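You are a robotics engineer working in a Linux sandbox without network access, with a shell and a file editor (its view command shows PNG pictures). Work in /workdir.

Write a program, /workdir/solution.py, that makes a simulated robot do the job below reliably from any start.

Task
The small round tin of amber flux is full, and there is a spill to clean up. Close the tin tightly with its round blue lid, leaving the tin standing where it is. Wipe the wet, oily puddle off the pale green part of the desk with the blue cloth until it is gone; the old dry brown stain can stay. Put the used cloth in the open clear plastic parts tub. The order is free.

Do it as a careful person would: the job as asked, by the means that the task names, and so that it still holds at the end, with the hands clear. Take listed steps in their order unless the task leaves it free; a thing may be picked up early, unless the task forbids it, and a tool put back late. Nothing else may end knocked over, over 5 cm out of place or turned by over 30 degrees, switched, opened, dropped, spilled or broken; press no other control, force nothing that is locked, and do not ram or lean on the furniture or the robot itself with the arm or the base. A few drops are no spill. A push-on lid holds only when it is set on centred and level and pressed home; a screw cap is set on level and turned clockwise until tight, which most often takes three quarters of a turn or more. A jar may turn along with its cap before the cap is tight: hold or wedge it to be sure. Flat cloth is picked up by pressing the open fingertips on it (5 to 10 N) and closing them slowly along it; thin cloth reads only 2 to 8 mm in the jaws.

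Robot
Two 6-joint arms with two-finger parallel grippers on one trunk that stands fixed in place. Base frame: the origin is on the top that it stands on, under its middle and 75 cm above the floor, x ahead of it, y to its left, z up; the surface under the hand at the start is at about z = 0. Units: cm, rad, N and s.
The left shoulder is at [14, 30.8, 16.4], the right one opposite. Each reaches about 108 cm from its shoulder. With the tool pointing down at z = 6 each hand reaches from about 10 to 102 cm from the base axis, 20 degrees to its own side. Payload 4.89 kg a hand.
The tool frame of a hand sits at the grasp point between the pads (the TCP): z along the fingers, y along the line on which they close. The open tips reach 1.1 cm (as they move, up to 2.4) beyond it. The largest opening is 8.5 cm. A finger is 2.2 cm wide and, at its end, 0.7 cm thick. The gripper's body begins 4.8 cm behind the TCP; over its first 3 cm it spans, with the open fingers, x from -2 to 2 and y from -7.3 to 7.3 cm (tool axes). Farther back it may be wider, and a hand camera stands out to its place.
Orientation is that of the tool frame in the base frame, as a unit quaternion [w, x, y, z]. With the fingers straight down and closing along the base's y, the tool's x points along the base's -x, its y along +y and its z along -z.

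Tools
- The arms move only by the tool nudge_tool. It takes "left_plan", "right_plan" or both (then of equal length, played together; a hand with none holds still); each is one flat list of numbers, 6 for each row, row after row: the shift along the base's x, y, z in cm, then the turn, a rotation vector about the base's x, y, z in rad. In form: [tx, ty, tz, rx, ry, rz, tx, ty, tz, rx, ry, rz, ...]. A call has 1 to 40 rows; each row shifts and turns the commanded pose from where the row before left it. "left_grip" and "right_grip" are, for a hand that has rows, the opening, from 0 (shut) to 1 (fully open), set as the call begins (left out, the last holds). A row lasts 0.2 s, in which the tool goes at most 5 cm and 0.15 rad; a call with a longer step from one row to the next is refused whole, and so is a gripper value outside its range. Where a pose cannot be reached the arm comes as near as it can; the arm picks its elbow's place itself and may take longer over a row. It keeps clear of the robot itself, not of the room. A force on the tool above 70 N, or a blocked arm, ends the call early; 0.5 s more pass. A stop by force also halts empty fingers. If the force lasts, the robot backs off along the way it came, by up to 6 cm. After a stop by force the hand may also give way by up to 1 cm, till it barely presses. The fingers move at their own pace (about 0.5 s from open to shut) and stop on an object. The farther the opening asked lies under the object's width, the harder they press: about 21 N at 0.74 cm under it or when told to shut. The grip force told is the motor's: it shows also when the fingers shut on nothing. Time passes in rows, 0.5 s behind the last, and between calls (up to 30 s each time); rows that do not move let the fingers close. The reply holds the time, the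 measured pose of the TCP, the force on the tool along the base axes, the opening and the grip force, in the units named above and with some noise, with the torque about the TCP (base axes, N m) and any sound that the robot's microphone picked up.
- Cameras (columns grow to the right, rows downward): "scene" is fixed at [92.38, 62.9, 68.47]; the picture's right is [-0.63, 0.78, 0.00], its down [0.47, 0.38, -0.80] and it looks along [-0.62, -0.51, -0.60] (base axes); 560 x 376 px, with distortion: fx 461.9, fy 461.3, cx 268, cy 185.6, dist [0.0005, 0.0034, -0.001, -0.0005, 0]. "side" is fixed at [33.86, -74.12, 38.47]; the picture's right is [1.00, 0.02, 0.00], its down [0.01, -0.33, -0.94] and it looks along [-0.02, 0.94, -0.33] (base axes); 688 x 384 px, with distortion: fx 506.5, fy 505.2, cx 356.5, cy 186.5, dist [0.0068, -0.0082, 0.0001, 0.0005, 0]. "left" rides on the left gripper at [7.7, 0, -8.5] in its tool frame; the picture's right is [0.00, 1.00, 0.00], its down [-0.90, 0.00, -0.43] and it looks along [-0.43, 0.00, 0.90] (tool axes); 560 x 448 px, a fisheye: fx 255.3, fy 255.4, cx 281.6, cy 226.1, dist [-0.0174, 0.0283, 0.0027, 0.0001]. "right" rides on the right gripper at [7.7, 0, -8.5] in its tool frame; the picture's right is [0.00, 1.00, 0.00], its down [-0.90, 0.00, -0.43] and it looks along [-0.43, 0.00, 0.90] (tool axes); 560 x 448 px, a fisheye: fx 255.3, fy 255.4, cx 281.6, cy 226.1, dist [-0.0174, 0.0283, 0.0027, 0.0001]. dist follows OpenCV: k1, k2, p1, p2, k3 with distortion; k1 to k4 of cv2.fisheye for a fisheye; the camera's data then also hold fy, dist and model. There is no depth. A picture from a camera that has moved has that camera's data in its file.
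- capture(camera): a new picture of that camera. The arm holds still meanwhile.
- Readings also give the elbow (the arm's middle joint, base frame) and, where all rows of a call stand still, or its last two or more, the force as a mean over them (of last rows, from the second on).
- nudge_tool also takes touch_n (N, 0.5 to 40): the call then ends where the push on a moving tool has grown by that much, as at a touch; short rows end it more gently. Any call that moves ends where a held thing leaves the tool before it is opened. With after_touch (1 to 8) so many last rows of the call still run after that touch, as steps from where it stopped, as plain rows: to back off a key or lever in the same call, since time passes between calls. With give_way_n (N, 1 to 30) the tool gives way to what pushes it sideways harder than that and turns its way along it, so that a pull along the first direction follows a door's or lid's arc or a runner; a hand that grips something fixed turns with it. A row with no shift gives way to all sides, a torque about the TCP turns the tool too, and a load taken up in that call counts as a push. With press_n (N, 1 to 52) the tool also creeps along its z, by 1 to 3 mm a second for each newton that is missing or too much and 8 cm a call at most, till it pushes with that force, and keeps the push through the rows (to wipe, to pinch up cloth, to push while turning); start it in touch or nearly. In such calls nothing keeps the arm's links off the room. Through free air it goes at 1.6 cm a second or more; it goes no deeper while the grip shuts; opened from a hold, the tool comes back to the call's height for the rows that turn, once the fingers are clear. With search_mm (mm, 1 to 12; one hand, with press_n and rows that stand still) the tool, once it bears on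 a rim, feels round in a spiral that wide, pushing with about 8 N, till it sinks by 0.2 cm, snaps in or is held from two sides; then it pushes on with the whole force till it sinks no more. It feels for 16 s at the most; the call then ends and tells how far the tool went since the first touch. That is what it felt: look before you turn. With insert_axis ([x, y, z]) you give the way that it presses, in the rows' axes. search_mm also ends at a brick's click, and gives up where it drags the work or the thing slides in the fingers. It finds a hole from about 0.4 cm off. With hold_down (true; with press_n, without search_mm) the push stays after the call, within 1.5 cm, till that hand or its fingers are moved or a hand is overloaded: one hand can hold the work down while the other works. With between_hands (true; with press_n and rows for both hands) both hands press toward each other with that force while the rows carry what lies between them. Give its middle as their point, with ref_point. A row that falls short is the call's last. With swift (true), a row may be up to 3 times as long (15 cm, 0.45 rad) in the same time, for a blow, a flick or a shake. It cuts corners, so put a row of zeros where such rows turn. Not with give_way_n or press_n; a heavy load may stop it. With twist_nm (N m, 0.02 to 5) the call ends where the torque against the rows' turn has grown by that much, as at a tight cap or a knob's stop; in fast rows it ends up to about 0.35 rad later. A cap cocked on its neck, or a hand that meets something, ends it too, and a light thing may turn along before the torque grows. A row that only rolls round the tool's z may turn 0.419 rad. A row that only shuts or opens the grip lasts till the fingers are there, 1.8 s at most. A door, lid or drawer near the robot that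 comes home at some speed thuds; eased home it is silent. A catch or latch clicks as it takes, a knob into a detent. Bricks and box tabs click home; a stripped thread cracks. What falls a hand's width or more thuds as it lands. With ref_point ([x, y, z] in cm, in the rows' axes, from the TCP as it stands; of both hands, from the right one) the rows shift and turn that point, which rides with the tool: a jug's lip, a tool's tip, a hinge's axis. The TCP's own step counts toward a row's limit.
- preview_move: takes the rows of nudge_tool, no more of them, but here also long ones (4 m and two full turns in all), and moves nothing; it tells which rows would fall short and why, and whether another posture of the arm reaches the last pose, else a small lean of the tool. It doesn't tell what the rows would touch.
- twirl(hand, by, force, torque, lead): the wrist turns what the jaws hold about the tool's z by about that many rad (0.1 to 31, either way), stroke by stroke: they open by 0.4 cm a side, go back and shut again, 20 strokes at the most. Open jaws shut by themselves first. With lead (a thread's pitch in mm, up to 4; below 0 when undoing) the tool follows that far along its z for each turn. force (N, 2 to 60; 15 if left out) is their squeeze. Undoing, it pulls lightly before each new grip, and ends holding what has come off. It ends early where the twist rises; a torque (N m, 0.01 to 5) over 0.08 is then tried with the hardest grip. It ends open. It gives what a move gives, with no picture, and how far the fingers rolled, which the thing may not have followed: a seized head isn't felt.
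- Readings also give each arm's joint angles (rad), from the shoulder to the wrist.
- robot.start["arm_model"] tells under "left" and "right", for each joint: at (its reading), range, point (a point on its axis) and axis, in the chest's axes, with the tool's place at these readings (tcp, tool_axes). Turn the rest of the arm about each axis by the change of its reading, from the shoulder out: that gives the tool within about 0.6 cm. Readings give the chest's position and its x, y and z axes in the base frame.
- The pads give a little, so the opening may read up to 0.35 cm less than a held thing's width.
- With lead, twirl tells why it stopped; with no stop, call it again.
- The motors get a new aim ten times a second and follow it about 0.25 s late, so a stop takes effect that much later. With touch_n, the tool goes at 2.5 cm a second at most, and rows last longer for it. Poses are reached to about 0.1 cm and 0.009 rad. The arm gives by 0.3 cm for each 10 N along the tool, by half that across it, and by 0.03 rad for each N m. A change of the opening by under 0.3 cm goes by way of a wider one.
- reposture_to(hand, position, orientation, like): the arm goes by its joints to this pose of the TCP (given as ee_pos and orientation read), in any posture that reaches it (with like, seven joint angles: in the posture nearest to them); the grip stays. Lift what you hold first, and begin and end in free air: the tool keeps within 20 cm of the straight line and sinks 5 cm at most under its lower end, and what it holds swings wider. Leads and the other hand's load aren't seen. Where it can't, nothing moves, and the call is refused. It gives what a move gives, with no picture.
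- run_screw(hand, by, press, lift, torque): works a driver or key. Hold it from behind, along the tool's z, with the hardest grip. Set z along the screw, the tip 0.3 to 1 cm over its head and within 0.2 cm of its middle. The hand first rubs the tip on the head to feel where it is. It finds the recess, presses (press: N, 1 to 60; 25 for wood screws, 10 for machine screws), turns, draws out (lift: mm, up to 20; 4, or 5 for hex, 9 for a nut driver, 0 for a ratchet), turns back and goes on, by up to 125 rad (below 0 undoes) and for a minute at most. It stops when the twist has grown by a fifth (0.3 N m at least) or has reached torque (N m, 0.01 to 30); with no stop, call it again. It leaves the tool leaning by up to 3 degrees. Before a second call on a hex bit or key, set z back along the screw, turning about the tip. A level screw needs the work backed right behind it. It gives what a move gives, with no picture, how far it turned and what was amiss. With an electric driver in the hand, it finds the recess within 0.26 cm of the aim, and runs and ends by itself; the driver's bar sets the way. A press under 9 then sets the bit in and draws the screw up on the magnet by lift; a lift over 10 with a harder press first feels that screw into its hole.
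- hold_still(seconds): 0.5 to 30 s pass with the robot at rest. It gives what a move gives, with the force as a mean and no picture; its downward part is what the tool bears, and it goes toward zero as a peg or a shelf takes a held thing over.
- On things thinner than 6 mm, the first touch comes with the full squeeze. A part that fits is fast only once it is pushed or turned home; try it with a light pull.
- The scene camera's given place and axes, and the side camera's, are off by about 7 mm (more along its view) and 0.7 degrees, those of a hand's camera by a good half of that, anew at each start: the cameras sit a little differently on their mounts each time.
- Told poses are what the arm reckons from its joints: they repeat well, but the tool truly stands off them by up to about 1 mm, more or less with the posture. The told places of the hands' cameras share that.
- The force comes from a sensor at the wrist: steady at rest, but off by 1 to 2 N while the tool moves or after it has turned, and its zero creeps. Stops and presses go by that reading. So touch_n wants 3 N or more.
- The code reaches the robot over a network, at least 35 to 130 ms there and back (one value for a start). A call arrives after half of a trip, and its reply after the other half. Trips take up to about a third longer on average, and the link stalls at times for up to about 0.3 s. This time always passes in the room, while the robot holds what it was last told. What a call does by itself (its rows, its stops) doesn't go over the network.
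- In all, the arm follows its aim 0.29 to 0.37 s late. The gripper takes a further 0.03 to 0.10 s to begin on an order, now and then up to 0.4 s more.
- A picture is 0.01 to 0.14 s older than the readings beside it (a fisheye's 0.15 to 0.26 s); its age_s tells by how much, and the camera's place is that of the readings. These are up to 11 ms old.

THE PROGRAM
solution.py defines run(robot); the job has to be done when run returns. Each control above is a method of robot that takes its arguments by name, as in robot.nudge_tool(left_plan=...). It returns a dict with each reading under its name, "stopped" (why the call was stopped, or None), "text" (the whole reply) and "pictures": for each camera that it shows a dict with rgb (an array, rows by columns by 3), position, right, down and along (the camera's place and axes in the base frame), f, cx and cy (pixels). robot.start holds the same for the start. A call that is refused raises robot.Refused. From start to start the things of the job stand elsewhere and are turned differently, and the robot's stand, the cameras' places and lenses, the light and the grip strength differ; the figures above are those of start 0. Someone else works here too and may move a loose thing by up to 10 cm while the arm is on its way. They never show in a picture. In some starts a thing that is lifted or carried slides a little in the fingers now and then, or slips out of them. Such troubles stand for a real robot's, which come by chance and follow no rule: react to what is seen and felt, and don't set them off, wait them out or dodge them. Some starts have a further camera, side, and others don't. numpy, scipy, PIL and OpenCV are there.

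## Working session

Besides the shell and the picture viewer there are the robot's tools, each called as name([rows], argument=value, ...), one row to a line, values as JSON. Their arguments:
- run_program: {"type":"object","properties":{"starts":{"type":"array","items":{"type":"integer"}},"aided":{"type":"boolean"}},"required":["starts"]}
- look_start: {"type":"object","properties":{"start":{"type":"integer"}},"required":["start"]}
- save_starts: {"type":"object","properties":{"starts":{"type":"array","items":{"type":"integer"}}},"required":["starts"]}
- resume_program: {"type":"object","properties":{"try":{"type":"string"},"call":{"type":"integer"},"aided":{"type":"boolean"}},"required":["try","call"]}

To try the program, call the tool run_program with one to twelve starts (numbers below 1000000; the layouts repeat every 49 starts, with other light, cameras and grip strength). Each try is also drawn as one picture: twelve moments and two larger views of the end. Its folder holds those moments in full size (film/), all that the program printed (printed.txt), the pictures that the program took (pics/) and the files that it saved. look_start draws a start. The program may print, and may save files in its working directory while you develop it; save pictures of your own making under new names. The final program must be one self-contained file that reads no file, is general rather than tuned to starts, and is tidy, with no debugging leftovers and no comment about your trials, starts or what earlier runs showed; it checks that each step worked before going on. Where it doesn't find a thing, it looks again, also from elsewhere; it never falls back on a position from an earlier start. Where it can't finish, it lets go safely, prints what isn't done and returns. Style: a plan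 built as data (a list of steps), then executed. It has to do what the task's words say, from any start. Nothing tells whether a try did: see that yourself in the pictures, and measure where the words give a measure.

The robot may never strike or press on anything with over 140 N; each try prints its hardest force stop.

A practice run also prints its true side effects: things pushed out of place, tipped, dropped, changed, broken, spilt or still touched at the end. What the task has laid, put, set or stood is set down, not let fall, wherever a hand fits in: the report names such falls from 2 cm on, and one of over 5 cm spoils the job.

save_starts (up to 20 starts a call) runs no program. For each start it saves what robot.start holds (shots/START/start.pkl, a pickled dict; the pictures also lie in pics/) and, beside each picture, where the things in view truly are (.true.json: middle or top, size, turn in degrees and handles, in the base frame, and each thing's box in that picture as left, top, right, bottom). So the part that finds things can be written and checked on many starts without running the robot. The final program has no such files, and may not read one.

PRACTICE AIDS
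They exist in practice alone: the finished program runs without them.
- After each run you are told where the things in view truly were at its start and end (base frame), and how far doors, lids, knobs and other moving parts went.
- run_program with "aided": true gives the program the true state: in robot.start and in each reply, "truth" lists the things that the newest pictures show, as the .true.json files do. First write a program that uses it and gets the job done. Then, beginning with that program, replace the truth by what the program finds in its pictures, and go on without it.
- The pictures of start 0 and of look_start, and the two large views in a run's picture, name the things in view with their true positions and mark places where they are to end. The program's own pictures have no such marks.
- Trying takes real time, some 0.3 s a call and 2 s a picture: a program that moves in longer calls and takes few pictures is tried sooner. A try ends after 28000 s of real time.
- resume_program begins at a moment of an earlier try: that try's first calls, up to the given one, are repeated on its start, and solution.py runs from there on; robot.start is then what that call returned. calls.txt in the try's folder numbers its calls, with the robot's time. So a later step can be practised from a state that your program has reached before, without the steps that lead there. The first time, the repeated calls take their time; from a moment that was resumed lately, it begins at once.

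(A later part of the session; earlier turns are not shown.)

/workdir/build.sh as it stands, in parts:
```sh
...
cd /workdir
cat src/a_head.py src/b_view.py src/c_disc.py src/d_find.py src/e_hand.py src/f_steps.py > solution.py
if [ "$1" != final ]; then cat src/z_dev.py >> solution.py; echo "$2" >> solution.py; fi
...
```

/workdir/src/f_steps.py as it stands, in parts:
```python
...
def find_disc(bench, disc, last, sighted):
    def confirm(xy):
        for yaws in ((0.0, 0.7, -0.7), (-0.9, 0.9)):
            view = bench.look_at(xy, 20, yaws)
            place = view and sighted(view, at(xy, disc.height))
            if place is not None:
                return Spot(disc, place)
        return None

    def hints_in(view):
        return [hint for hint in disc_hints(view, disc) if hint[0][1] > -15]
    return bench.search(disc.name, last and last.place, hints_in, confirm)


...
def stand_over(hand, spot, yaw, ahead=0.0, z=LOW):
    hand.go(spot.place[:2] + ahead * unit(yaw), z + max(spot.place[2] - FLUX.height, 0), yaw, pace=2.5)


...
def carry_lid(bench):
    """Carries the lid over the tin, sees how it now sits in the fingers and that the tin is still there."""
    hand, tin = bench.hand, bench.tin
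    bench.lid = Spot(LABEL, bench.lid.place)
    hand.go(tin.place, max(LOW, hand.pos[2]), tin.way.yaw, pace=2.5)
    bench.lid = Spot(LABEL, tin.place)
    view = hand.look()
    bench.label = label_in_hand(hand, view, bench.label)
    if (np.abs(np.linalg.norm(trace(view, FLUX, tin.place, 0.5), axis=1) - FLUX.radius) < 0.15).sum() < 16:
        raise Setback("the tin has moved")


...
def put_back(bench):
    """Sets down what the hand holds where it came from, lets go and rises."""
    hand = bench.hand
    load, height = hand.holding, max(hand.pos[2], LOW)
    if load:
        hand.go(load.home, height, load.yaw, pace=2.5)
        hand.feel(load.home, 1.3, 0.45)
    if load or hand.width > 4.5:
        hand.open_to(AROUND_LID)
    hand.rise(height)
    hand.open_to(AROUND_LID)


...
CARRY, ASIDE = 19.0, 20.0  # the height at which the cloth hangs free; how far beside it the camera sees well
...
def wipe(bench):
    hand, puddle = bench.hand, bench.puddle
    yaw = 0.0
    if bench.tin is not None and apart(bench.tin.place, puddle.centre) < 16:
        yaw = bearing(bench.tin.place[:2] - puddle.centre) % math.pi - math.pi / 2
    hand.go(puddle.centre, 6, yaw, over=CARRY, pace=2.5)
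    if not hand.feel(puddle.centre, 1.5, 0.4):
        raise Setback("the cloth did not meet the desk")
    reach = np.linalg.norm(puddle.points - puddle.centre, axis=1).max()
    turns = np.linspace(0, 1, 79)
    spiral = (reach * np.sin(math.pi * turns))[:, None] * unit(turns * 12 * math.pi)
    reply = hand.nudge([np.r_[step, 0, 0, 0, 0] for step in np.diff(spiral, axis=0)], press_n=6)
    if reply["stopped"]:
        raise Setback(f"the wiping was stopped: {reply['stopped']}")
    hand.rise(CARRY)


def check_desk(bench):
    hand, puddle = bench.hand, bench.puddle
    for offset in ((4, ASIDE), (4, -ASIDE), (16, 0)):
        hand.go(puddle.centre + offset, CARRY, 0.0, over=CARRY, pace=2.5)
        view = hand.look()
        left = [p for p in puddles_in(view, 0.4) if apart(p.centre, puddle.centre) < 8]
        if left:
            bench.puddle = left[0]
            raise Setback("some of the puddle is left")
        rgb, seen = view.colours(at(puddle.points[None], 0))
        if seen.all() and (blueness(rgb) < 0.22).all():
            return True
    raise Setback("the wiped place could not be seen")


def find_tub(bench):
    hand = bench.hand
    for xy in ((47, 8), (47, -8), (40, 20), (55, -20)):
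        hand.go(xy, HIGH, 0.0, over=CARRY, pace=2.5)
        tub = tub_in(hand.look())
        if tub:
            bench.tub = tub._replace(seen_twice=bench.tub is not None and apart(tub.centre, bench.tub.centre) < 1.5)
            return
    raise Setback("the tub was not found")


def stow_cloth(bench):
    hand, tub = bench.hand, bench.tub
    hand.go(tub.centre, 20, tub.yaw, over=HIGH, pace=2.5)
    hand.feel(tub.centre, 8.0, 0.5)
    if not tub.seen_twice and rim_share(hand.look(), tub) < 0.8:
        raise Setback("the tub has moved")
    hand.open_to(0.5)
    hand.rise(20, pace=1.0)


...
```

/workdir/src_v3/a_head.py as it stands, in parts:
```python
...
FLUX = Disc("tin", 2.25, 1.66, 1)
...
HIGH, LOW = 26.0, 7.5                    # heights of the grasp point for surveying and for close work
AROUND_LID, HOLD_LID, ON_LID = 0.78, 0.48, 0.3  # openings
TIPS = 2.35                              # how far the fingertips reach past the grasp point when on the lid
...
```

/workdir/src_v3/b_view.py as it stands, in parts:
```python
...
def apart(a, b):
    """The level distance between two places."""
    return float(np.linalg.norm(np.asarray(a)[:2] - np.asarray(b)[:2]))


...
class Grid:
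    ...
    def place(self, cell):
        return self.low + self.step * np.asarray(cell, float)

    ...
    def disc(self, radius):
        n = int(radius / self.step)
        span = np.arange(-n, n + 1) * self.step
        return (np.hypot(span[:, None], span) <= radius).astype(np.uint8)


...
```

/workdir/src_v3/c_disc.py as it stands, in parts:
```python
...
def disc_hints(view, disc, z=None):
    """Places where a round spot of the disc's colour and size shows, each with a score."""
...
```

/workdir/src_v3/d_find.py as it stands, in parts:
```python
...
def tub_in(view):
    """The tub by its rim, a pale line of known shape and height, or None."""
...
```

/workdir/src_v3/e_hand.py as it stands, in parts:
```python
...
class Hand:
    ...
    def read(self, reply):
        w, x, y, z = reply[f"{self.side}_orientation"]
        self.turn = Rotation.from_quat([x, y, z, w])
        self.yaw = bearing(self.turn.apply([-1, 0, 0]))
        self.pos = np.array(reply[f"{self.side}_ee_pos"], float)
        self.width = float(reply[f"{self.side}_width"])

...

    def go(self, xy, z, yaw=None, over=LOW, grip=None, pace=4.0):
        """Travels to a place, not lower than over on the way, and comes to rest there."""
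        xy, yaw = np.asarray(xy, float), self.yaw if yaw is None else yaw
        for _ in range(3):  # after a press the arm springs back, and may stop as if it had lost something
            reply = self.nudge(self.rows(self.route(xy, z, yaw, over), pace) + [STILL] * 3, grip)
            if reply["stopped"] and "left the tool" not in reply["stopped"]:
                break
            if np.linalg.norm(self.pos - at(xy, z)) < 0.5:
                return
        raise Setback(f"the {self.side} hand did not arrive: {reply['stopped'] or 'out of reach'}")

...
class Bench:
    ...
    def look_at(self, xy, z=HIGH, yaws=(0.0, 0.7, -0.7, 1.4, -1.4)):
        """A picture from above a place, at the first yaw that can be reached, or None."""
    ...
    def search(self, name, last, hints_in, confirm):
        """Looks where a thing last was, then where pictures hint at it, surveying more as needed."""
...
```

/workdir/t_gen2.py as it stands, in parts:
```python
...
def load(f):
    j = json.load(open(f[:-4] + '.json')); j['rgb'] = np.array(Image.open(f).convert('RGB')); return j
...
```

```bash
cd /workdir; python3 - <<'EOF'
p='src/f_steps.py'
s=open(p).read()
def rep(a,b,n=1):
    global s
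    assert s.count(a)==n,(a,s.count(a))
    s=s.replace(a,b)
rep('''            view = bench.look_at(xy, 20, yaws)
''','''            view = bench.look_at(xy, HIGH, yaws)
''')
rep('''        return None

    def hints_in(view):
        return [hint for hint in disc_hints(view, disc) if hint[0][1] > -15]
    return bench.search(disc.name, last and last.place, hints_in, confirm)
''','''        return None
    return bench.search(disc.name, last and last.place, lambda view: disc_hints(view, disc), confirm)
''')
a=s.index('def find_tub(bench):'); b=s.index('def stow_cloth')
s=s[:a]+'''def find_tub(bench):
    def confirm(xy):
        view = bench.look_at(xy + (5, ASIDE))
        return view and tub_in(view)

    def hints_in(view):
        tub = tub_in(view)
        return [(tub.centre, tub.score)] if tub else []
    last = bench.tub
    tub = bench.search("tub", last and last.centre, hints_in, confirm)
    bench.tub = tub._replace(seen_twice=last is not None and apart(tub.centre, last.centre) < 1.5)


'''+s[b:]
rep('hand.go(tin.place, max(LOW, hand.pos[2]), tin.way.yaw, pace=2.5)','hand.go(tin.place, max(LOW, hand.pos[2]), tin.way.yaw)')
rep('hand.go(load.home, height, load.yaw, pace=2.5)','hand.go(load.home, height, load.yaw)')
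rep('hand.go(puddle.centre, 6, yaw, over=CARRY, pace=2.5)','hand.go(puddle.centre, 6, yaw, over=CARRY)')
rep('hand.go(puddle.centre + offset, CARRY, 0.0, over=CARRY, pace=2.5)','hand.go(puddle.centre + offset, CARRY, 0.0, over=CARRY)')
rep('hand.go(tub.centre, 20, tub.yaw, over=HIGH, pace=2.5)','hand.go(tub.centre, 20, tub.yaw, over=HIGH)')
rep('z + max(spot.place[2] - FLUX.height, 0), yaw, pace=2.5)','z + max(spot.place[2] - FLUX.height, 0), yaw, pace=GENTLE)')
open(p,'w').write(s)

p='src/e_hand.py'
s=open(p).read()
rep('''    def go(self, xy, z, yaw=None, over=LOW, grip=None, pace=4.0):
        """Travels to a place, not lower than over on the way, and comes to rest there."""
        xy, yaw = np.asarray(xy, float), self.yaw if yaw is None else yaw
''','''    def go(self, xy, z, yaw=None, over=LOW, grip=None, pace=None):
        """Travels to a place, not lower than over on the way, and comes to rest there."""
        xy, yaw = np.asarray(xy, float), self.yaw if yaw is None else yaw
        pace = pace or (GENTLE if self.holding else BRISK)
''')
open(p,'w').write(s)

p='src/a_head.py'
s=open(p).read()
rep('''AROUND_LID, HOLD_LID''','''BRISK, GENTLE = 4.0, 2.5                 # paces, in cm a row
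AROUND_LID, HOLD_LID''')
open(p,'w').write(s)
EOF
./build.sh dev ""; grep -n "pace" src/f_steps.py
```

```text
1195 solution.py
31:    hand.go(spot.place[:2] + ahead * unit(yaw), z + max(spot.place[2] - FLUX.height, 0), yaw, pace=GENTLE)
175:    hand.rise(hand.pos[2] + 2.0, pace=0.8)
186:    hand.rise(LOW, pace=0.8)
349:    turns = np.linspace(0, 1, 79)
392:    hand.rise(20, pace=1.0)
```

run_program(starts=[70,55,63,76,72,66,59,74], aided=true)

```text
start 70: the program ran to its end; ended at 195 s after 101 calls; force stops 0; side effects: none; picture: runs/027_start70/film.png
truly, at the start (base frame, cm): flux tin middle [35.2, 22.9, 0.9], turned 4.0 degrees; microfibre cloth middle [45.7, 40.2, 0.3], its own corners [[56.8, 30.2, 0.3], [56.0, 50.6, 0.3], [35.4, 49.8, 0.3], [36.2, 29.4, 0.4]], 100% lying open; clear parts tub top [41.8, -18.9, 1.6], turned 125.0 degrees; cell charger plug middle [22.5, 47.7, 5.6], turned 0.0 degrees; black plastic cap middle [56.7, -8.7, 0.9], turned 45.0 degrees; white power bank middle [52.9, 1.5, 1.3], turned 34.0 degrees; precision screwdriver middle [50.8, -14.4, 0.9], turned 61.0 degrees; spare slide switch middle [47.8, -15.2, 2.0], turned 33.0 degrees; cell charger spring contact middle [28.7, 26.2, 3.0], slid to -0.06 (shut -0.1, open 0.2); black pen middle [45.7, -1.0, 0.8], turned 55.0 degrees; cell charger cord middle [23.4, 38.5, 0.7]; charger button middle [25.8, 27.0, 2.5], slid to -0.0 (shut 0.0, open 0.1); clear parts tub middle [41.9, -18.8, 4.1], turned 125.0 degrees; pink plastic hook middle [41.4, -8.8, 0.7], turned -120.0 degrees; pink pull tab middle [40.3, -14.8, 1.8], turned -144.0 degrees; patterned trimmer body middle [41.6, -19.1, 2.7], turned -169.0 degrees
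truly, at the end (base frame, cm): flux tin middle [35.7, 22.9, 0.9], turned 4.0 degrees; microfibre cloth middle [40.9, -18.4, 5.4], its own corners [[46.4, -13.9, 1.9], [42.9, -14.6, 1.8], [34.6, -21.7, 1.9], [43.4, -21.3, 2.2]], 30% lying open; clear parts tub top [41.8, -18.8, 1.6], turned 125.0 degrees; clear parts tub middle [41.8, -18.8, 4.1], turned 125.0 degrees; patterned trimmer body middle [41.6, -19.1, 2.7], turned -169.0 degrees; spare slide switch middle [47.8, -15.2, 2.0], turned 33.0 degrees; black trimmer stand middle [40.5, -24.4, 3.1], turned 125.0 degrees; pink pull tab middle [40.3, -14.8, 1.8], turned -144.0 degrees; precision screwdriver middle [50.8, -14.4, 0.9], turned 61.0 degrees; wire nippers handle middle [41.4, -24.1, 0.8], turned to 0.0 degrees (shut -10.0, open 0.0); trimmer power button middle [52.9, -25.1, 1.0], slid to -0.0 (shut 0.0, open 0.1); trimmer cover middle [54.4, -22.6, 1.0], turned 57.0 degrees; wire nippers middle [38.9, -24.0, 0.9], turned 116.0 degrees; pink plastic hook middle [41.4, -8.8, 0.7], turned -120.0 degrees; wooden pry stick middle [38.9, -29.9, 1.2], turned 54.0 degrees; trimmer housing middle [49.3, -32.1, 1.0], turned 100.0 degrees
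truly, parts that move: cell charger spring contact slides from -1 (shut) to 2 (open) mm: -0.6 at the start, -0.6 to -0.6 on the way, -0.6 at the end; charger button slides from 0 (shut) to 1 (open) mm: -0 at the start, -0 to -0 on the way, -0 at the end; vise wing screw turns from 5160 (shut) to -2160 (open) degrees: -0 at the start, -0 to -0 on the way, -0 at the end; curved tweezers leg turns from 0 (shut) to 3 (open) degrees: -0 at the start, -0 to -0 on the way, -0 at the end; vise jaw slides from -9 (shut) to 22 (open) mm: -0 at the start, -0 to -0 on the way, -0 at the end; trimmer power button slides from 0 (shut) to 1 (open) mm: -0 at the start, -0 to -0 on the way, -0 at the end; soldering iron button slides from 0 (shut) to 1 (open) mm: -0 at the start, -0 to -0 on the way, -0 at the end; wire nippers handle turns from -10 (shut) to 0 (open) degrees: 0 at the start, 0 to 0 on the way, 0 at the end
done: close the tin
done: wipe up the puddle
done: put the cloth in the tub

start 55: the program ran to its end; ended at 189 s after 100 calls; force stops 0; side effects: none; picture: runs/027_start55/film.png
truly, at the start (base frame, cm): flux tin middle [34.5, 22.0, 0.9], turned -103.0 degrees; microfibre cloth middle [50.7, 50.2, 0.3], its own corners [[61.8, 40.2, 0.3], [60.9, 60.6, 0.3], [40.3, 59.9, 0.3], [41.2, 39.4, 0.4]], 100% lying open; clear parts tub top [46.9, -8.8, 1.6], turned 125.0 degrees; soldering iron button middle [35.4, 3.2, 4.4], slid to -0.0 (shut 0.0, open 0.1); cordless soldering iron middle [35.4, 5.0, 3.4], turned 90.0 degrees; black pen middle [50.7, 9.0, 0.8], turned 55.0 degrees; pink plastic hook middle [46.4, 1.2, 0.7], turned -120.0 degrees; pink pull tab middle [45.3, -4.8, 1.8], turned -144.0 degrees; clear parts tub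 middle [46.9, -8.8, 4.1], turned 125.0 degrees; spare slide switch middle [52.8, -5.2, 2.0], turned 33.0 degrees; white power bank middle [57.9, 11.5, 1.3], turned 34.0 degrees; patterned trimmer body middle [46.6, -9.1, 2.7], turned -169.0 degrees; soldering iron stand middle [35.4, 2.2, 2.0], turned 90.0 degrees; precision screwdriver middle [55.8, -4.4, 0.9], turned 61.0 degrees; flux tin lid middle [50.0, 20.0, 0.3], turned 90.0 degrees; black plastic cap middle [61.7, 1.3, 0.9], turned 45.0 degrees
truly, at the end (base frame, cm): flux tin middle [35.2, 22.1, 0.9], turned -102.0 degrees; microfibre cloth middle [46.1, -7.4, 4.7], its own corners [[53.5, -10.5, 1.9], [51.4, -5.0, 2.1], [39.9, -7.4, 1.9], [45.7, -13.8, 5.3]], 33% lying open; clear parts tub top [46.9, -8.8, 1.6], turned 125.0 degrees; clear parts tub middle [46.9, -8.8, 4.1], turned 125.0 degrees; patterned trimmer body middle [46.6, -9.1, 2.7], turned -169.0 degrees; spare slide switch middle [52.8, -5.2, 2.0], turned 33.0 degrees; black trimmer stand middle [45.5, -14.4, 3.1], turned 125.0 degrees; pink pull tab middle [45.3, -4.6, 1.8], turned -145.0 degrees; precision screwdriver middle [55.8, -4.4, 0.9], turned 61.0 degrees; wire nippers handle middle [46.4, -14.1, 0.8], turned to 0.0 degrees (shut -10.0, open 0.0); trimmer power button middle [57.9, -15.1, 1.0], slid to -0.0 (shut 0.0, open 0.1); trimmer cover middle [59.4, -12.6, 1.0], turned 57.0 degrees; wire nippers middle [43.9, -14.0, 0.9], turned 116.0 degrees; pink plastic hook middle [46.4, 1.2, 0.7], turned -120.0 degrees; wooden pry stick middle [43.9, -19.9, 1.2], turned 54.0 degrees; trimmer housing middle [54.4, -22.1, 1.0], turned 100.0 degrees
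truly, parts that move: soldering iron button slides from 0 (shut) to 1 (open) mm: -0 at the start, -0 to -0 on the way, -0 at the end; vise wing screw turns from 5160 (shut) to -2160 (open) degrees: -0 at the start, -0 to -0 on the way, -0 at the end; vise jaw slides from -9 (shut) to 22 (open) mm: -0 at the start, -0 to -0 on the way, -0 at the end; curved tweezers leg turns from 0 (shut) to 3 (open) degrees: -0 at the start, -0 to -0 on the way, -0 at the end; purple tweezers leg turns from 0 (shut) to 9 (open) degrees: -0 at the start, -0 to -0 on the way, -0 at the end; cell charger spring contact slides from -1 (shut) to 2 (open) mm: -0.6 at the start, -0.6 to -0.6 on the way, -0.6 at the end; charger button slides from 0 (shut) to 1 (open) mm: -0 at the start, -0 to -0 on the way, -0 at the end; power bank button slides from 0 (shut) to 1 (open) mm: -0 at the start, -0 to -0 on the way, -0 at the end
done: close the tin
done: wipe up the puddle
done: put the cloth in the tub

start 63: the program ran to its end; ended at 207 s after 101 calls; force stops 0; side effects: none; picture: runs/027_start63/film.png
truly, at the start (base frame, cm): flux tin middle [37.8, 16.1, 0.9], turned -162.0 degrees; microfibre cloth middle [50.7, 50.2, 0.3], its own corners [[61.8, 40.2, 0.3], [61.0, 60.6, 0.3], [40.4, 59.8, 0.3], [41.2, 39.4, 0.4]], 100% lying open; clear parts tub top [46.8, -8.9, 1.6], turned 125.0 degrees; spare slide switch middle [52.8, -5.2, 2.0], turned 33.0 degrees; precision screwdriver middle [55.8, -4.4, 0.9], turned 61.0 degrees; clear parts tub middle [46.9, -8.8, 4.1], turned 125.0 degrees; black plastic cap middle [61.7, 1.3, 0.9], turned 45.0 degrees; pink pull tab middle [45.3, -4.8, 1.8], turned -144.0 degrees; patterned trimmer body middle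 [46.6, -9.1, 2.7], turned -169.0 degrees; white power bank middle [57.9, 11.5, 1.3], turned 34.0 degrees; black pen middle [50.7, 9.0, 0.8], turned 55.0 degrees; pink plastic hook middle [46.4, 1.2, 0.7], turned -120.0 degrees; cell charger plug middle [27.5, 57.7, 5.6], turned 0.0 degrees; cell charger spring contact middle [33.7, 36.2, 3.0], slid to -0.06 (shut -0.1, open 0.2); trimmer cover middle [59.4, -12.6, 1.0], turned 57.0 degrees; trimmer power button middle [57.9, -15.1, 1.0], slid to -0.0 (shut 0.0, open 0.1)
truly, at the end (base frame, cm): flux tin middle [37.8, 16.7, 0.9], turned -162.0 degrees; microfibre cloth middle [47.2, -8.2, 4.9], its own corners [[52.6, -11.1, 1.9], [52.1, -3.4, 2.0], [40.1, -10.4, 3.3], [45.3, -14.3, 5.4]], 34% lying open; clear parts tub top [46.8, -8.8, 1.6], turned 125.0 degrees; clear parts tub middle [46.8, -8.8, 4.1], turned 125.0 degrees; patterned trimmer body middle [46.6, -9.1, 2.7], turned -169.0 degrees; spare slide switch middle [52.8, -5.2, 2.0], turned 33.0 degrees; black trimmer stand middle [45.5, -14.4, 3.1], turned 125.0 degrees; pink pull tab middle [45.3, -4.8, 1.8], turned -144.0 degrees; precision screwdriver middle [55.8, -4.4, 0.9], turned 61.0 degrees; wire nippers handle middle [46.4, -14.1, 0.8], turned to 0.0 degrees (shut -10.0, open 0.0); trimmer power button middle [57.9, -15.1, 1.0], slid to -0.0 (shut 0.0, open 0.1); trimmer cover middle [59.4, -12.6, 1.0], turned 57.0 degrees; wire nippers middle [43.9, -14.0, 0.9], turned 116.0 degrees; pink plastic hook middle [46.4, 1.2, 0.7], turned -120.0 degrees; wooden pry stick middle [43.9, -19.9, 1.2], turned 54.0 degrees; trimmer housing middle [54.3, -22.1, 1.0], turned 100.0 degrees
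truly, parts that move: cell charger spring contact slides from -1 (shut) to 2 (open) mm: -0.6 at the start, -0.6 to -0.6 on the way, -0.6 at the end; trimmer power button slides from 0 (shut) to 1 (open) mm: -0 at the start, -0 to -0 on the way, -0 at the end; vise wing screw turns from 5160 (shut) to -2160 (open) degrees: -0 at the start, -0 to -0 on the way, -0 at the end; vise jaw slides from -9 (shut) to 22 (open) mm: -0 at the start, -0 to -0 on the way, -0 at the end; circuit board spring contact slides from -1 (shut) to 2 (open) mm: -0.3 at the start, -0.3 to -0.3 on the way, -0.3 at the end; curved tweezers leg turns from 0 (shut) to 3 (open) degrees: -0 at the start, -0 to -0 on the way, -0 at the end; purple tweezers leg turns from 0 (shut) to 9 (open) degrees: -0 at the start, -0 to -0 on the way, -0 at the end; soldering iron button slides from 0 (shut) to 1 (open) mm: -0 at the start, -0 to -0 on the way, -0 at the end
done: close the tin
done: wipe up the puddle
done: put the cloth in the tub

start 76: the program ran to its end; ended at 326 s after 190 calls; force stops 0; side effects: none; picture: runs/027_start76/film.png
truly, at the start (base frame, cm): flux tin middle [51.5, 16.7, 0.9], turned -132.0 degrees; microfibre cloth middle [45.7, 45.2, 0.3], its own corners [[56.8, 35.2, 0.3], [56.0, 55.6, 0.3], [35.4, 54.8, 0.3], [36.2, 34.4, 0.4]], 100% lying open; clear parts tub top [41.8, -13.9, 1.6], turned 125.0 degrees; black plastic cap middle [56.7, -3.7, 0.9], turned 45.0 degrees; white power bank middle [52.9, 6.5, 1.3], turned 34.0 degrees; precision screwdriver middle [50.8, -9.4, 0.9], turned 61.0 degrees; spare slide switch middle [47.8, -10.2, 2.0], turned 33.0 degrees; black pen middle [45.7, 4.0, 0.8], turned 55.0 degrees; clear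 parts tub middle [41.9, -13.8, 4.1], turned 125.0 degrees; pink plastic hook middle [41.4, -3.8, 0.7], turned -120.0 degrees; pink pull tab middle [40.3, -9.8, 1.8], turned -144.0 degrees; cell charger spring contact middle [28.7, 31.2, 3.0], slid to -0.06 (shut -0.1, open 0.2); patterned trimmer body middle [41.6, -14.1, 2.7], turned -169.0 degrees; trimmer cover middle [54.4, -17.6, 1.0], turned 57.0 degrees; flux tin lid middle [45.0, 15.0, 0.3], turned 90.0 degrees; trimmer power button middle [52.9, -20.1, 1.0], slid to -0.0 (shut 0.0, open 0.1)
truly, at the end (base frame, cm): flux tin middle [52.2, 16.8, 0.9], turned -133.0 degrees; microfibre cloth middle [42.1, -13.3, 4.6], its own corners [[50.0, -14.4, 1.9], [46.5, -10.5, 2.7], [35.9, -14.2, 3.7], [38.7, -20.3, 4.6]], 40% lying open; clear parts tub top [41.9, -13.9, 1.6], turned 125.0 degrees; clear parts tub middle [41.9, -13.9, 4.1], turned 125.0 degrees; patterned trimmer body middle [41.6, -14.1, 2.7], turned -169.0 degrees; spare slide switch middle [47.8, -10.2, 2.0], turned 33.0 degrees; black trimmer stand middle [40.5, -19.4, 3.1], turned 125.0 degrees; pink pull tab middle [40.3, -9.8, 1.8], turned -144.0 degrees; precision screwdriver middle [50.8, -9.4, 0.9], turned 61.0 degrees; wire nippers handle middle [41.4, -19.1, 0.8], turned to 0.0 degrees (shut -10.0, open 0.0); trimmer power button middle [52.9, -20.1, 1.0], slid to -0.0 (shut 0.0, open 0.1); trimmer cover middle [54.4, -17.6, 1.0], turned 57.0 degrees; wire nippers middle [38.9, -19.0, 0.9], turned 116.0 degrees; pink plastic hook middle [41.4, -3.8, 0.7], turned -120.0 degrees; wooden pry stick middle [38.9, -24.9, 1.2], turned 54.0 degrees; trimmer housing middle [49.3, -27.1, 1.0], turned 100.0 degrees
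truly, parts that move: cell charger spring contact slides from -1 (shut) to 2 (open) mm: -0.6 at the start, -0.6 to -0.6 on the way, -0.6 at the end; trimmer power button slides from 0 (shut) to 1 (open) mm: -0 at the start, -0 to -0 on the way, -0 at the end; vise wing screw turns from 5160 (shut) to -2160 (open) degrees: -0 at the start, -0 to -0 on the way, -0 at the end; vise jaw slides from -9 (shut) to 22 (open) mm: -0 at the start, -0 to -0 on the way, -0 at the end; brass motor cam turns from 0 (shut) to 360 (open) degrees: -0 at the start, -0 to -0 on the way, -0 at the end; curved tweezers leg turns from 0 (shut) to 3 (open) degrees: -0 at the start, -0 to -0 on the way, -0 at the end; soldering iron button slides from 0 (shut) to 1 (open) mm: -0 at the start, -0 to -0 on the way, -0 at the end; power bank button slides from 0 (shut) to 1 (open) mm: -0 at the start, -0 to -0 on the way, -0 at the end
carry_lid: the lid slipped out of the fingers
done: close the tin
done: wipe up the puddle
done: put the cloth in the tub

start 72: the program ran to its end; ended at 190 s after 101 calls; force stops 0; side effects: none; picture: runs/027_start72/film.png
truly, at the start (base frame, cm): flux tin middle [54.3, 18.0, 0.9], turned -175.0 degrees; microfibre cloth middle [45.7, 45.2, 0.3], its own corners [[56.8, 35.2, 0.3], [55.9, 55.6, 0.3], [35.3, 54.8, 0.3], [36.2, 34.4, 0.4]], 100% lying open; clear parts tub top [41.9, -13.8, 1.6], turned 125.0 degrees; black plastic cap middle [56.7, -3.7, 0.9], turned 45.0 degrees; precision screwdriver middle [50.8, -9.4, 0.9], turned 61.0 degrees; spare slide switch middle [47.8, -10.2, 2.0], turned 33.0 degrees; white power bank middle [52.9, 6.5, 1.3], turned 34.0 degrees; black pen middle [45.7, 4.0, 0.8], turned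 55.0 degrees; clear parts tub middle [41.9, -13.8, 4.1], turned 125.0 degrees; pink plastic hook middle [41.4, -3.8, 0.7], turned -120.0 degrees; pink pull tab middle [40.3, -9.8, 1.8], turned -144.0 degrees; trimmer cover middle [54.4, -17.6, 1.0], turned 57.0 degrees; patterned trimmer body middle [41.6, -14.1, 2.7], turned -169.0 degrees; trimmer power button middle [52.9, -20.1, 1.0], slid to -0.0 (shut 0.0, open 0.1); flux tin lid middle [45.0, 15.0, 0.3], turned 90.0 degrees; black trimmer stand middle [40.5, -19.4, 3.1], turned 125.0 degrees
truly, at the end (base frame, cm): flux tin middle [53.5, 18.1, 0.9], turned -175.0 degrees; microfibre cloth middle [41.9, -14.1, 4.9], its own corners [[47.4, -16.3, 5.1], [44.4, -8.4, 2.1], [37.7, -12.8, 3.7], [39.6, -18.9, 3.8]], 37% lying open; clear parts tub top [41.9, -13.8, 1.6], turned 125.0 degrees; clear parts tub middle [41.9, -13.8, 4.1], turned 125.0 degrees; patterned trimmer body middle [41.6, -14.1, 2.7], turned -169.0 degrees; spare slide switch middle [47.8, -10.2, 2.0], turned 33.0 degrees; black trimmer stand middle [40.5, -19.4, 3.1], turned 125.0 degrees; pink pull tab middle [40.4, -9.8, 1.8], turned -144.0 degrees; precision screwdriver middle [50.8, -9.4, 0.9], turned 61.0 degrees; wire nippers handle middle [41.4, -19.1, 0.8], turned to 0.0 degrees (shut -10.0, open 0.0); trimmer power button middle [52.9, -20.1, 1.0], slid to -0.0 (shut 0.0, open 0.1); trimmer cover middle [54.4, -17.6, 1.0], turned 57.0 degrees; wire nippers middle [38.9, -19.0, 0.9], turned 116.0 degrees; pink plastic hook middle [41.4, -3.8, 0.7], turned -120.0 degrees; wooden pry stick middle [38.9, -24.9, 1.2], turned 54.0 degrees; trimmer housing middle [49.4, -27.1, 1.0], turned 100.0 degrees
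truly, parts that move: trimmer power button slides from 0 (shut) to 1 (open) mm: -0 at the start, -0 to -0 on the way, -0 at the end; vise wing screw turns from 5160 (shut) to -2160 (open) degrees: -0 at the start, -0 to -0 on the way, -0 at the end; circuit board spring contact slides from -1 (shut) to 2 (open) mm: -0.3 at the start, -0.3 to -0.3 on the way, -0.3 at the end; vise jaw slides from -9 (shut) to 22 (open) mm: -0 at the start, -0 to -0 on the way, -0 at the end; brass motor cam turns from 0 (shut) to 360 (open) degrees: -0 at the start, -0 to -0 on the way, -0 at the end; curved tweezers leg turns from 0 (shut) to 3 (open) degrees: -0 at the start, -0 to -0 on the way, -0 at the end; soldering iron button slides from 0 (shut) to 1 (open) mm: -0 at the start, -0 to -0 on the way, -0 at the end; cell charger spring contact slides from -1 (shut) to 2 (open) mm: -0.6 at the start, -0.6 to -0.6 on the way, -0.6 at the end
done: close the tin
done: wipe up the puddle
done: put the cloth in the tub

start 66: the program ran to its end; ended at 199 s after 101 calls; force stops 0; side effects: none; picture: runs/027_start66/film.png
truly, at the start (base frame, cm): flux tin middle [57.5, 15.2, 0.9], turned -166.0 degrees; microfibre cloth middle [45.7, 45.2, 0.3], its own corners [[56.8, 35.2, 0.3], [56.0, 55.6, 0.3], [35.4, 54.8, 0.3], [36.2, 34.4, 0.4]], 100% lying open; clear parts tub top [41.8, -13.9, 1.6], turned 125.0 degrees; black plastic cap middle [56.7, -3.7, 0.9], turned 45.0 degrees; spare slide switch middle [47.8, -10.2, 2.0], turned 33.0 degrees; precision screwdriver middle [50.8, -9.4, 0.9], turned 61.0 degrees; clear parts tub middle [41.9, -13.8, 4.1], turned 125.0 degrees; white power bank middle [52.9, 6.5, 1.3], turned 34.0 degrees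; trimmer cover middle [54.4, -17.6, 1.0], turned 57.0 degrees; patterned trimmer body middle [41.6, -14.1, 2.7], turned -169.0 degrees; pink pull tab middle [40.3, -9.8, 1.8], turned -144.0 degrees; black pen middle [45.7, 4.0, 0.8], turned 55.0 degrees; trimmer power button middle [52.9, -20.1, 1.0], slid to -0.0 (shut 0.0, open 0.1); pink plastic hook middle [41.4, -3.8, 0.7], turned -120.0 degrees; cell charger plug middle [22.5, 52.7, 5.6], turned 0.0 degrees; cell charger spring contact middle [28.7, 31.2, 3.0], slid to -0.06 (shut -0.1, open 0.2)
truly, at the end (base frame, cm): flux tin middle [57.1, 14.9, 0.9], turned -166.0 degrees; microfibre cloth middle [41.9, -14.0, 5.1], its own corners [[51.6, -13.1, 1.9], [44.1, -10.0, 1.9], [33.1, -15.4, 1.9], [42.3, -18.3, 2.4]], 33% lying open; clear parts tub top [41.9, -13.9, 1.6], turned 125.0 degrees; clear parts tub middle [41.9, -13.9, 4.1], turned 125.0 degrees; patterned trimmer body middle [41.6, -14.1, 2.7], turned -169.0 degrees; spare slide switch middle [47.8, -10.2, 2.0], turned 33.0 degrees; black trimmer stand middle [40.5, -19.4, 3.1], turned 125.0 degrees; pink pull tab middle [40.3, -9.8, 1.8], turned -144.0 degrees; precision screwdriver middle [50.8, -9.4, 0.9], turned 61.0 degrees; wire nippers handle middle [41.4, -19.1, 0.8], turned to 0.0 degrees (shut -10.0, open 0.0); trimmer power button middle [52.9, -20.1, 1.0], slid to -0.0 (shut 0.0, open 0.1); trimmer cover middle [54.4, -17.6, 1.0], turned 57.0 degrees; wire nippers middle [38.9, -19.0, 0.9], turned 116.0 degrees; pink plastic hook middle [41.4, -3.8, 0.7], turned -120.0 degrees; wooden pry stick middle [38.9, -24.9, 1.2], turned 54.0 degrees; trimmer housing middle [49.3, -27.1, 1.0], turned 100.0 degrees
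truly, parts that move: trimmer power button slides from 0 (shut) to 1 (open) mm: -0 at the start, -0 to -0 on the way, -0 at the end; cell charger spring contact slides from -1 (shut) to 2 (open) mm: -0.6 at the start, -0.6 to -0.6 on the way, -0.6 at the end; vise wing screw turns from 5160 (shut) to -2160 (open) degrees: -0 at the start, -0 to -0 on the way, -0 at the end; circuit board spring contact slides from -1 (shut) to 2 (open) mm: -0.3 at the start, -0.3 to -0.3 on the way, -0.3 at the end; vise jaw slides from -9 (shut) to 22 (open) mm: -0 at the start, -0 to -0 on the way, -0 at the end; brass motor cam turns from 0 (shut) to 360 (open) degrees: -0 at the start, -0 to -0 on the way, -0 at the end; curved tweezers leg turns from 0 (shut) to 3 (open) degrees: -0 at the start, -0 to -0 on the way, -0 at the end; soldering iron button slides from 0 (shut) to 1 (open) mm: -0 at the start, -0 to -0 on the way, -0 at the end
done: close the tin
done: wipe up the puddle
done: put the cloth in the tub

start 59: the program ran to its end; ended at 192 s after 100 calls; force stops 0; side effects: none; picture: runs/027_start59/film.png
truly, at the start (base frame, cm): flux tin middle [31.1, 15.8, 0.9], turned 56.0 degrees; microfibre cloth middle [45.7, 45.2, 0.3], its own corners [[56.8, 35.2, 0.3], [56.0, 55.6, 0.3], [35.4, 54.8, 0.3], [36.2, 34.4, 0.4]], 100% lying open; clear parts tub top [41.8, -13.9, 1.6], turned 125.0 degrees; black plastic cap middle [56.7, -3.7, 0.9], turned 45.0 degrees; precision screwdriver middle [50.8, -9.4, 0.9], turned 61.0 degrees; spare slide switch middle [47.8, -10.2, 2.0], turned 33.0 degrees; white power bank middle [52.9, 6.5, 1.3], turned 34.0 degrees; clear parts tub middle [41.9, -13.8, 4.1], turned 125.0 degrees;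 cell charger spring contact middle [28.7, 31.2, 3.0], slid to -0.06 (shut -0.1, open 0.2); trimmer cover middle [54.4, -17.6, 1.0], turned 57.0 degrees; black pen middle [45.7, 4.0, 0.8], turned 55.0 degrees; patterned trimmer body middle [41.6, -14.1, 2.7], turned -169.0 degrees; pink pull tab middle [40.3, -9.8, 1.8], turned -144.0 degrees; cell charger plug middle [22.5, 52.7, 5.6], turned 0.0 degrees; pink plastic hook middle [41.4, -3.8, 0.7], turned -120.0 degrees; trimmer power button middle [52.9, -20.1, 1.0], slid to -0.0 (shut 0.0, open 0.1)
truly, at the end (base frame, cm): flux tin middle [30.4, 15.7, 0.9], turned 56.0 degrees; microfibre cloth middle [41.9, -13.7, 4.9], its own corners [[47.5, -16.1, 1.9], [46.4, -9.7, 2.2], [35.3, -16.3, 3.4], [38.4, -20.2, 4.3]], 36% lying open; clear parts tub top [41.8, -13.8, 1.6], turned 125.0 degrees; clear parts tub middle [41.9, -13.8, 4.1], turned 125.0 degrees; patterned trimmer body middle [41.6, -14.1, 2.7], turned -169.0 degrees; spare slide switch middle [47.8, -10.2, 2.0], turned 33.0 degrees; black trimmer stand middle [40.5, -19.4, 3.1], turned 125.0 degrees; pink pull tab middle [40.3, -9.8, 1.8], turned -144.0 degrees; precision screwdriver middle [50.8, -9.4, 0.9], turned 61.0 degrees; wire nippers handle middle [41.4, -19.1, 0.8], turned to 0.0 degrees (shut -10.0, open 0.0); trimmer power button middle [52.9, -20.1, 1.0], slid to -0.0 (shut 0.0, open 0.1); trimmer cover middle [54.4, -17.6, 1.0], turned 57.0 degrees; wire nippers middle [38.9, -19.0, 0.9], turned 116.0 degrees; pink plastic hook middle [41.4, -3.8, 0.7], turned -120.0 degrees; wooden pry stick middle [38.9, -24.9, 1.2], turned 54.0 degrees; trimmer housing middle [49.3, -27.1, 1.0], turned 100.0 degrees
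truly, parts that move: cell charger spring contact slides from -1 (shut) to 2 (open) mm: -0.6 at the start, -0.6 to -0.6 on the way, -0.6 at the end; trimmer power button slides from 0 (shut) to 1 (open) mm: -0 at the start, -0 to -0 on the way, -0 at the end; vise wing screw turns from 5160 (shut) to -2160 (open) degrees: -0 at the start, -0 to -0 on the way, -0 at the end; circuit board spring contact slides from -1 (shut) to 2 (open) mm: -0.3 at the start, -0.3 to -0.3 on the way, -0.3 at the end; vise jaw slides from -9 (shut) to 22 (open) mm: -0 at the start, -0 to -0 on the way, -0 at the end; curved tweezers leg turns from 0 (shut) to 3 (open) degrees: -0 at the start, -0 to -0 on the way, -0 at the end; charger button slides from 0 (shut) to 1 (open) mm: -0 at the start, -0 to -0 on the way, -0 at the end; soldering iron button slides from 0 (shut) to 1 (open) mm: -0 at the start, -0 to -0 on the way, -0 at the end
done: close the tin
done: wipe up the puddle
done: put the cloth in the tub

start 74: the program ran to its end; ended at 217 s after 103 calls; force stops 0; side effects: none; picture: runs/027_start74/film.png
truly, at the start (base frame, cm): flux tin middle [19.9, 20.8, 0.9], turned -85.0 degrees; microfibre cloth middle [50.7, 40.2, 0.3], its own corners [[61.8, 30.2, 0.3], [61.0, 50.6, 0.3], [40.4, 49.8, 0.3], [41.2, 29.4, 0.4]], 100% lying open; clear parts tub top [46.8, -18.9, 1.6], turned 125.0 degrees; spare slide switch middle [52.8, -15.2, 2.0], turned 33.0 degrees; black plastic cap middle [61.7, -8.7, 0.9], turned 45.0 degrees; white power bank middle [57.9, 1.5, 1.3], turned 34.0 degrees; black pen middle [50.7, -1.0, 0.8], turned 55.0 degrees; precision screwdriver middle [55.8, -14.4, 0.9], turned 61.0 degrees; clear parts tub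 middle [46.9, -18.8, 4.1], turned 125.0 degrees; pink plastic hook middle [46.4, -8.8, 0.7], turned -120.0 degrees; pink pull tab middle [45.3, -14.8, 1.8], turned -144.0 degrees; patterned trimmer body middle [46.6, -19.1, 2.7], turned -169.0 degrees; soldering iron button middle [35.4, -6.8, 4.4], slid to -0.0 (shut 0.0, open 0.1); cordless soldering iron middle [35.4, -5.0, 3.4], turned 90.0 degrees; trimmer cover middle [59.4, -22.6, 1.0], turned 57.0 degrees; flux tin lid middle [50.0, 10.0, 0.3], turned 90.0 degrees
truly, at the end (base frame, cm): flux tin middle [19.7, 21.3, 0.9], turned -86.0 degrees; microfibre cloth middle [46.6, -18.0, 4.9], its own corners [[54.7, -19.7, 2.1], [50.1, -15.2, 2.2], [40.7, -23.0, 2.2], [48.7, -23.3, 2.4]], 36% lying open; clear parts tub top [46.8, -18.8, 1.6], turned 125.0 degrees; clear parts tub middle [46.8, -18.8, 4.1], turned 125.0 degrees; patterned trimmer body middle [46.6, -19.1, 2.7], turned -169.0 degrees; spare slide switch middle [52.8, -15.2, 2.0], turned 33.0 degrees; black trimmer stand middle [45.5, -24.4, 3.1], turned 125.0 degrees; pink pull tab middle [45.3, -14.8, 1.8], turned -144.0 degrees; precision screwdriver middle [55.8, -14.4, 0.9], turned 61.0 degrees; wire nippers handle middle [46.4, -24.1, 0.8], turned to 0.0 degrees (shut -10.0, open 0.0); trimmer power button middle [57.9, -25.1, 1.0], slid to -0.0 (shut 0.0, open 0.1); trimmer cover middle [59.4, -22.6, 1.0], turned 57.0 degrees; wire nippers middle [43.9, -24.0, 0.9], turned 116.0 degrees; pink plastic hook middle [46.4, -8.8, 0.7], turned -120.0 degrees; wooden pry stick middle [43.9, -29.9, 1.2], turned 54.0 degrees; trimmer housing middle [54.3, -32.1, 1.0], turned 100.0 degrees
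truly, parts that move: soldering iron button slides from 0 (shut) to 1 (open) mm: -0 at the start, -0 to -0 on the way, -0 at the end; vise wing screw turns from 5160 (shut) to -2160 (open) degrees: -0 at the start, -0 to -0 on the way, -0 at the end; vise jaw slides from -9 (shut) to 22 (open) mm: -0 at the start, -0 to -0 on the way, -0 at the end; circuit board spring contact slides from -1 (shut) to 2 (open) mm: -0.3 at the start, -0.3 to -0.3 on the way, -0.3 at the end; curved tweezers leg turns from 0 (shut) to 3 (open) degrees: -0 at the start, -0 to -0 on the way, -0 at the end; trimmer power button slides from 0 (shut) to 1 (open) mm: -0 at the start, -0 to -0 on the way, -0 at the end; charger button slides from 0 (shut) to 1 (open) mm: -0 at the start, -0 to -0 on the way, -0 at the end; cell charger spring contact slides from -1 (shut) to 2 (open) mm: -0.6 at the start, -0.6 to -0.6 on the way, -0.6 at the end
done: close the tin
done: wipe up the puddle
done: put the cloth in the tub
```

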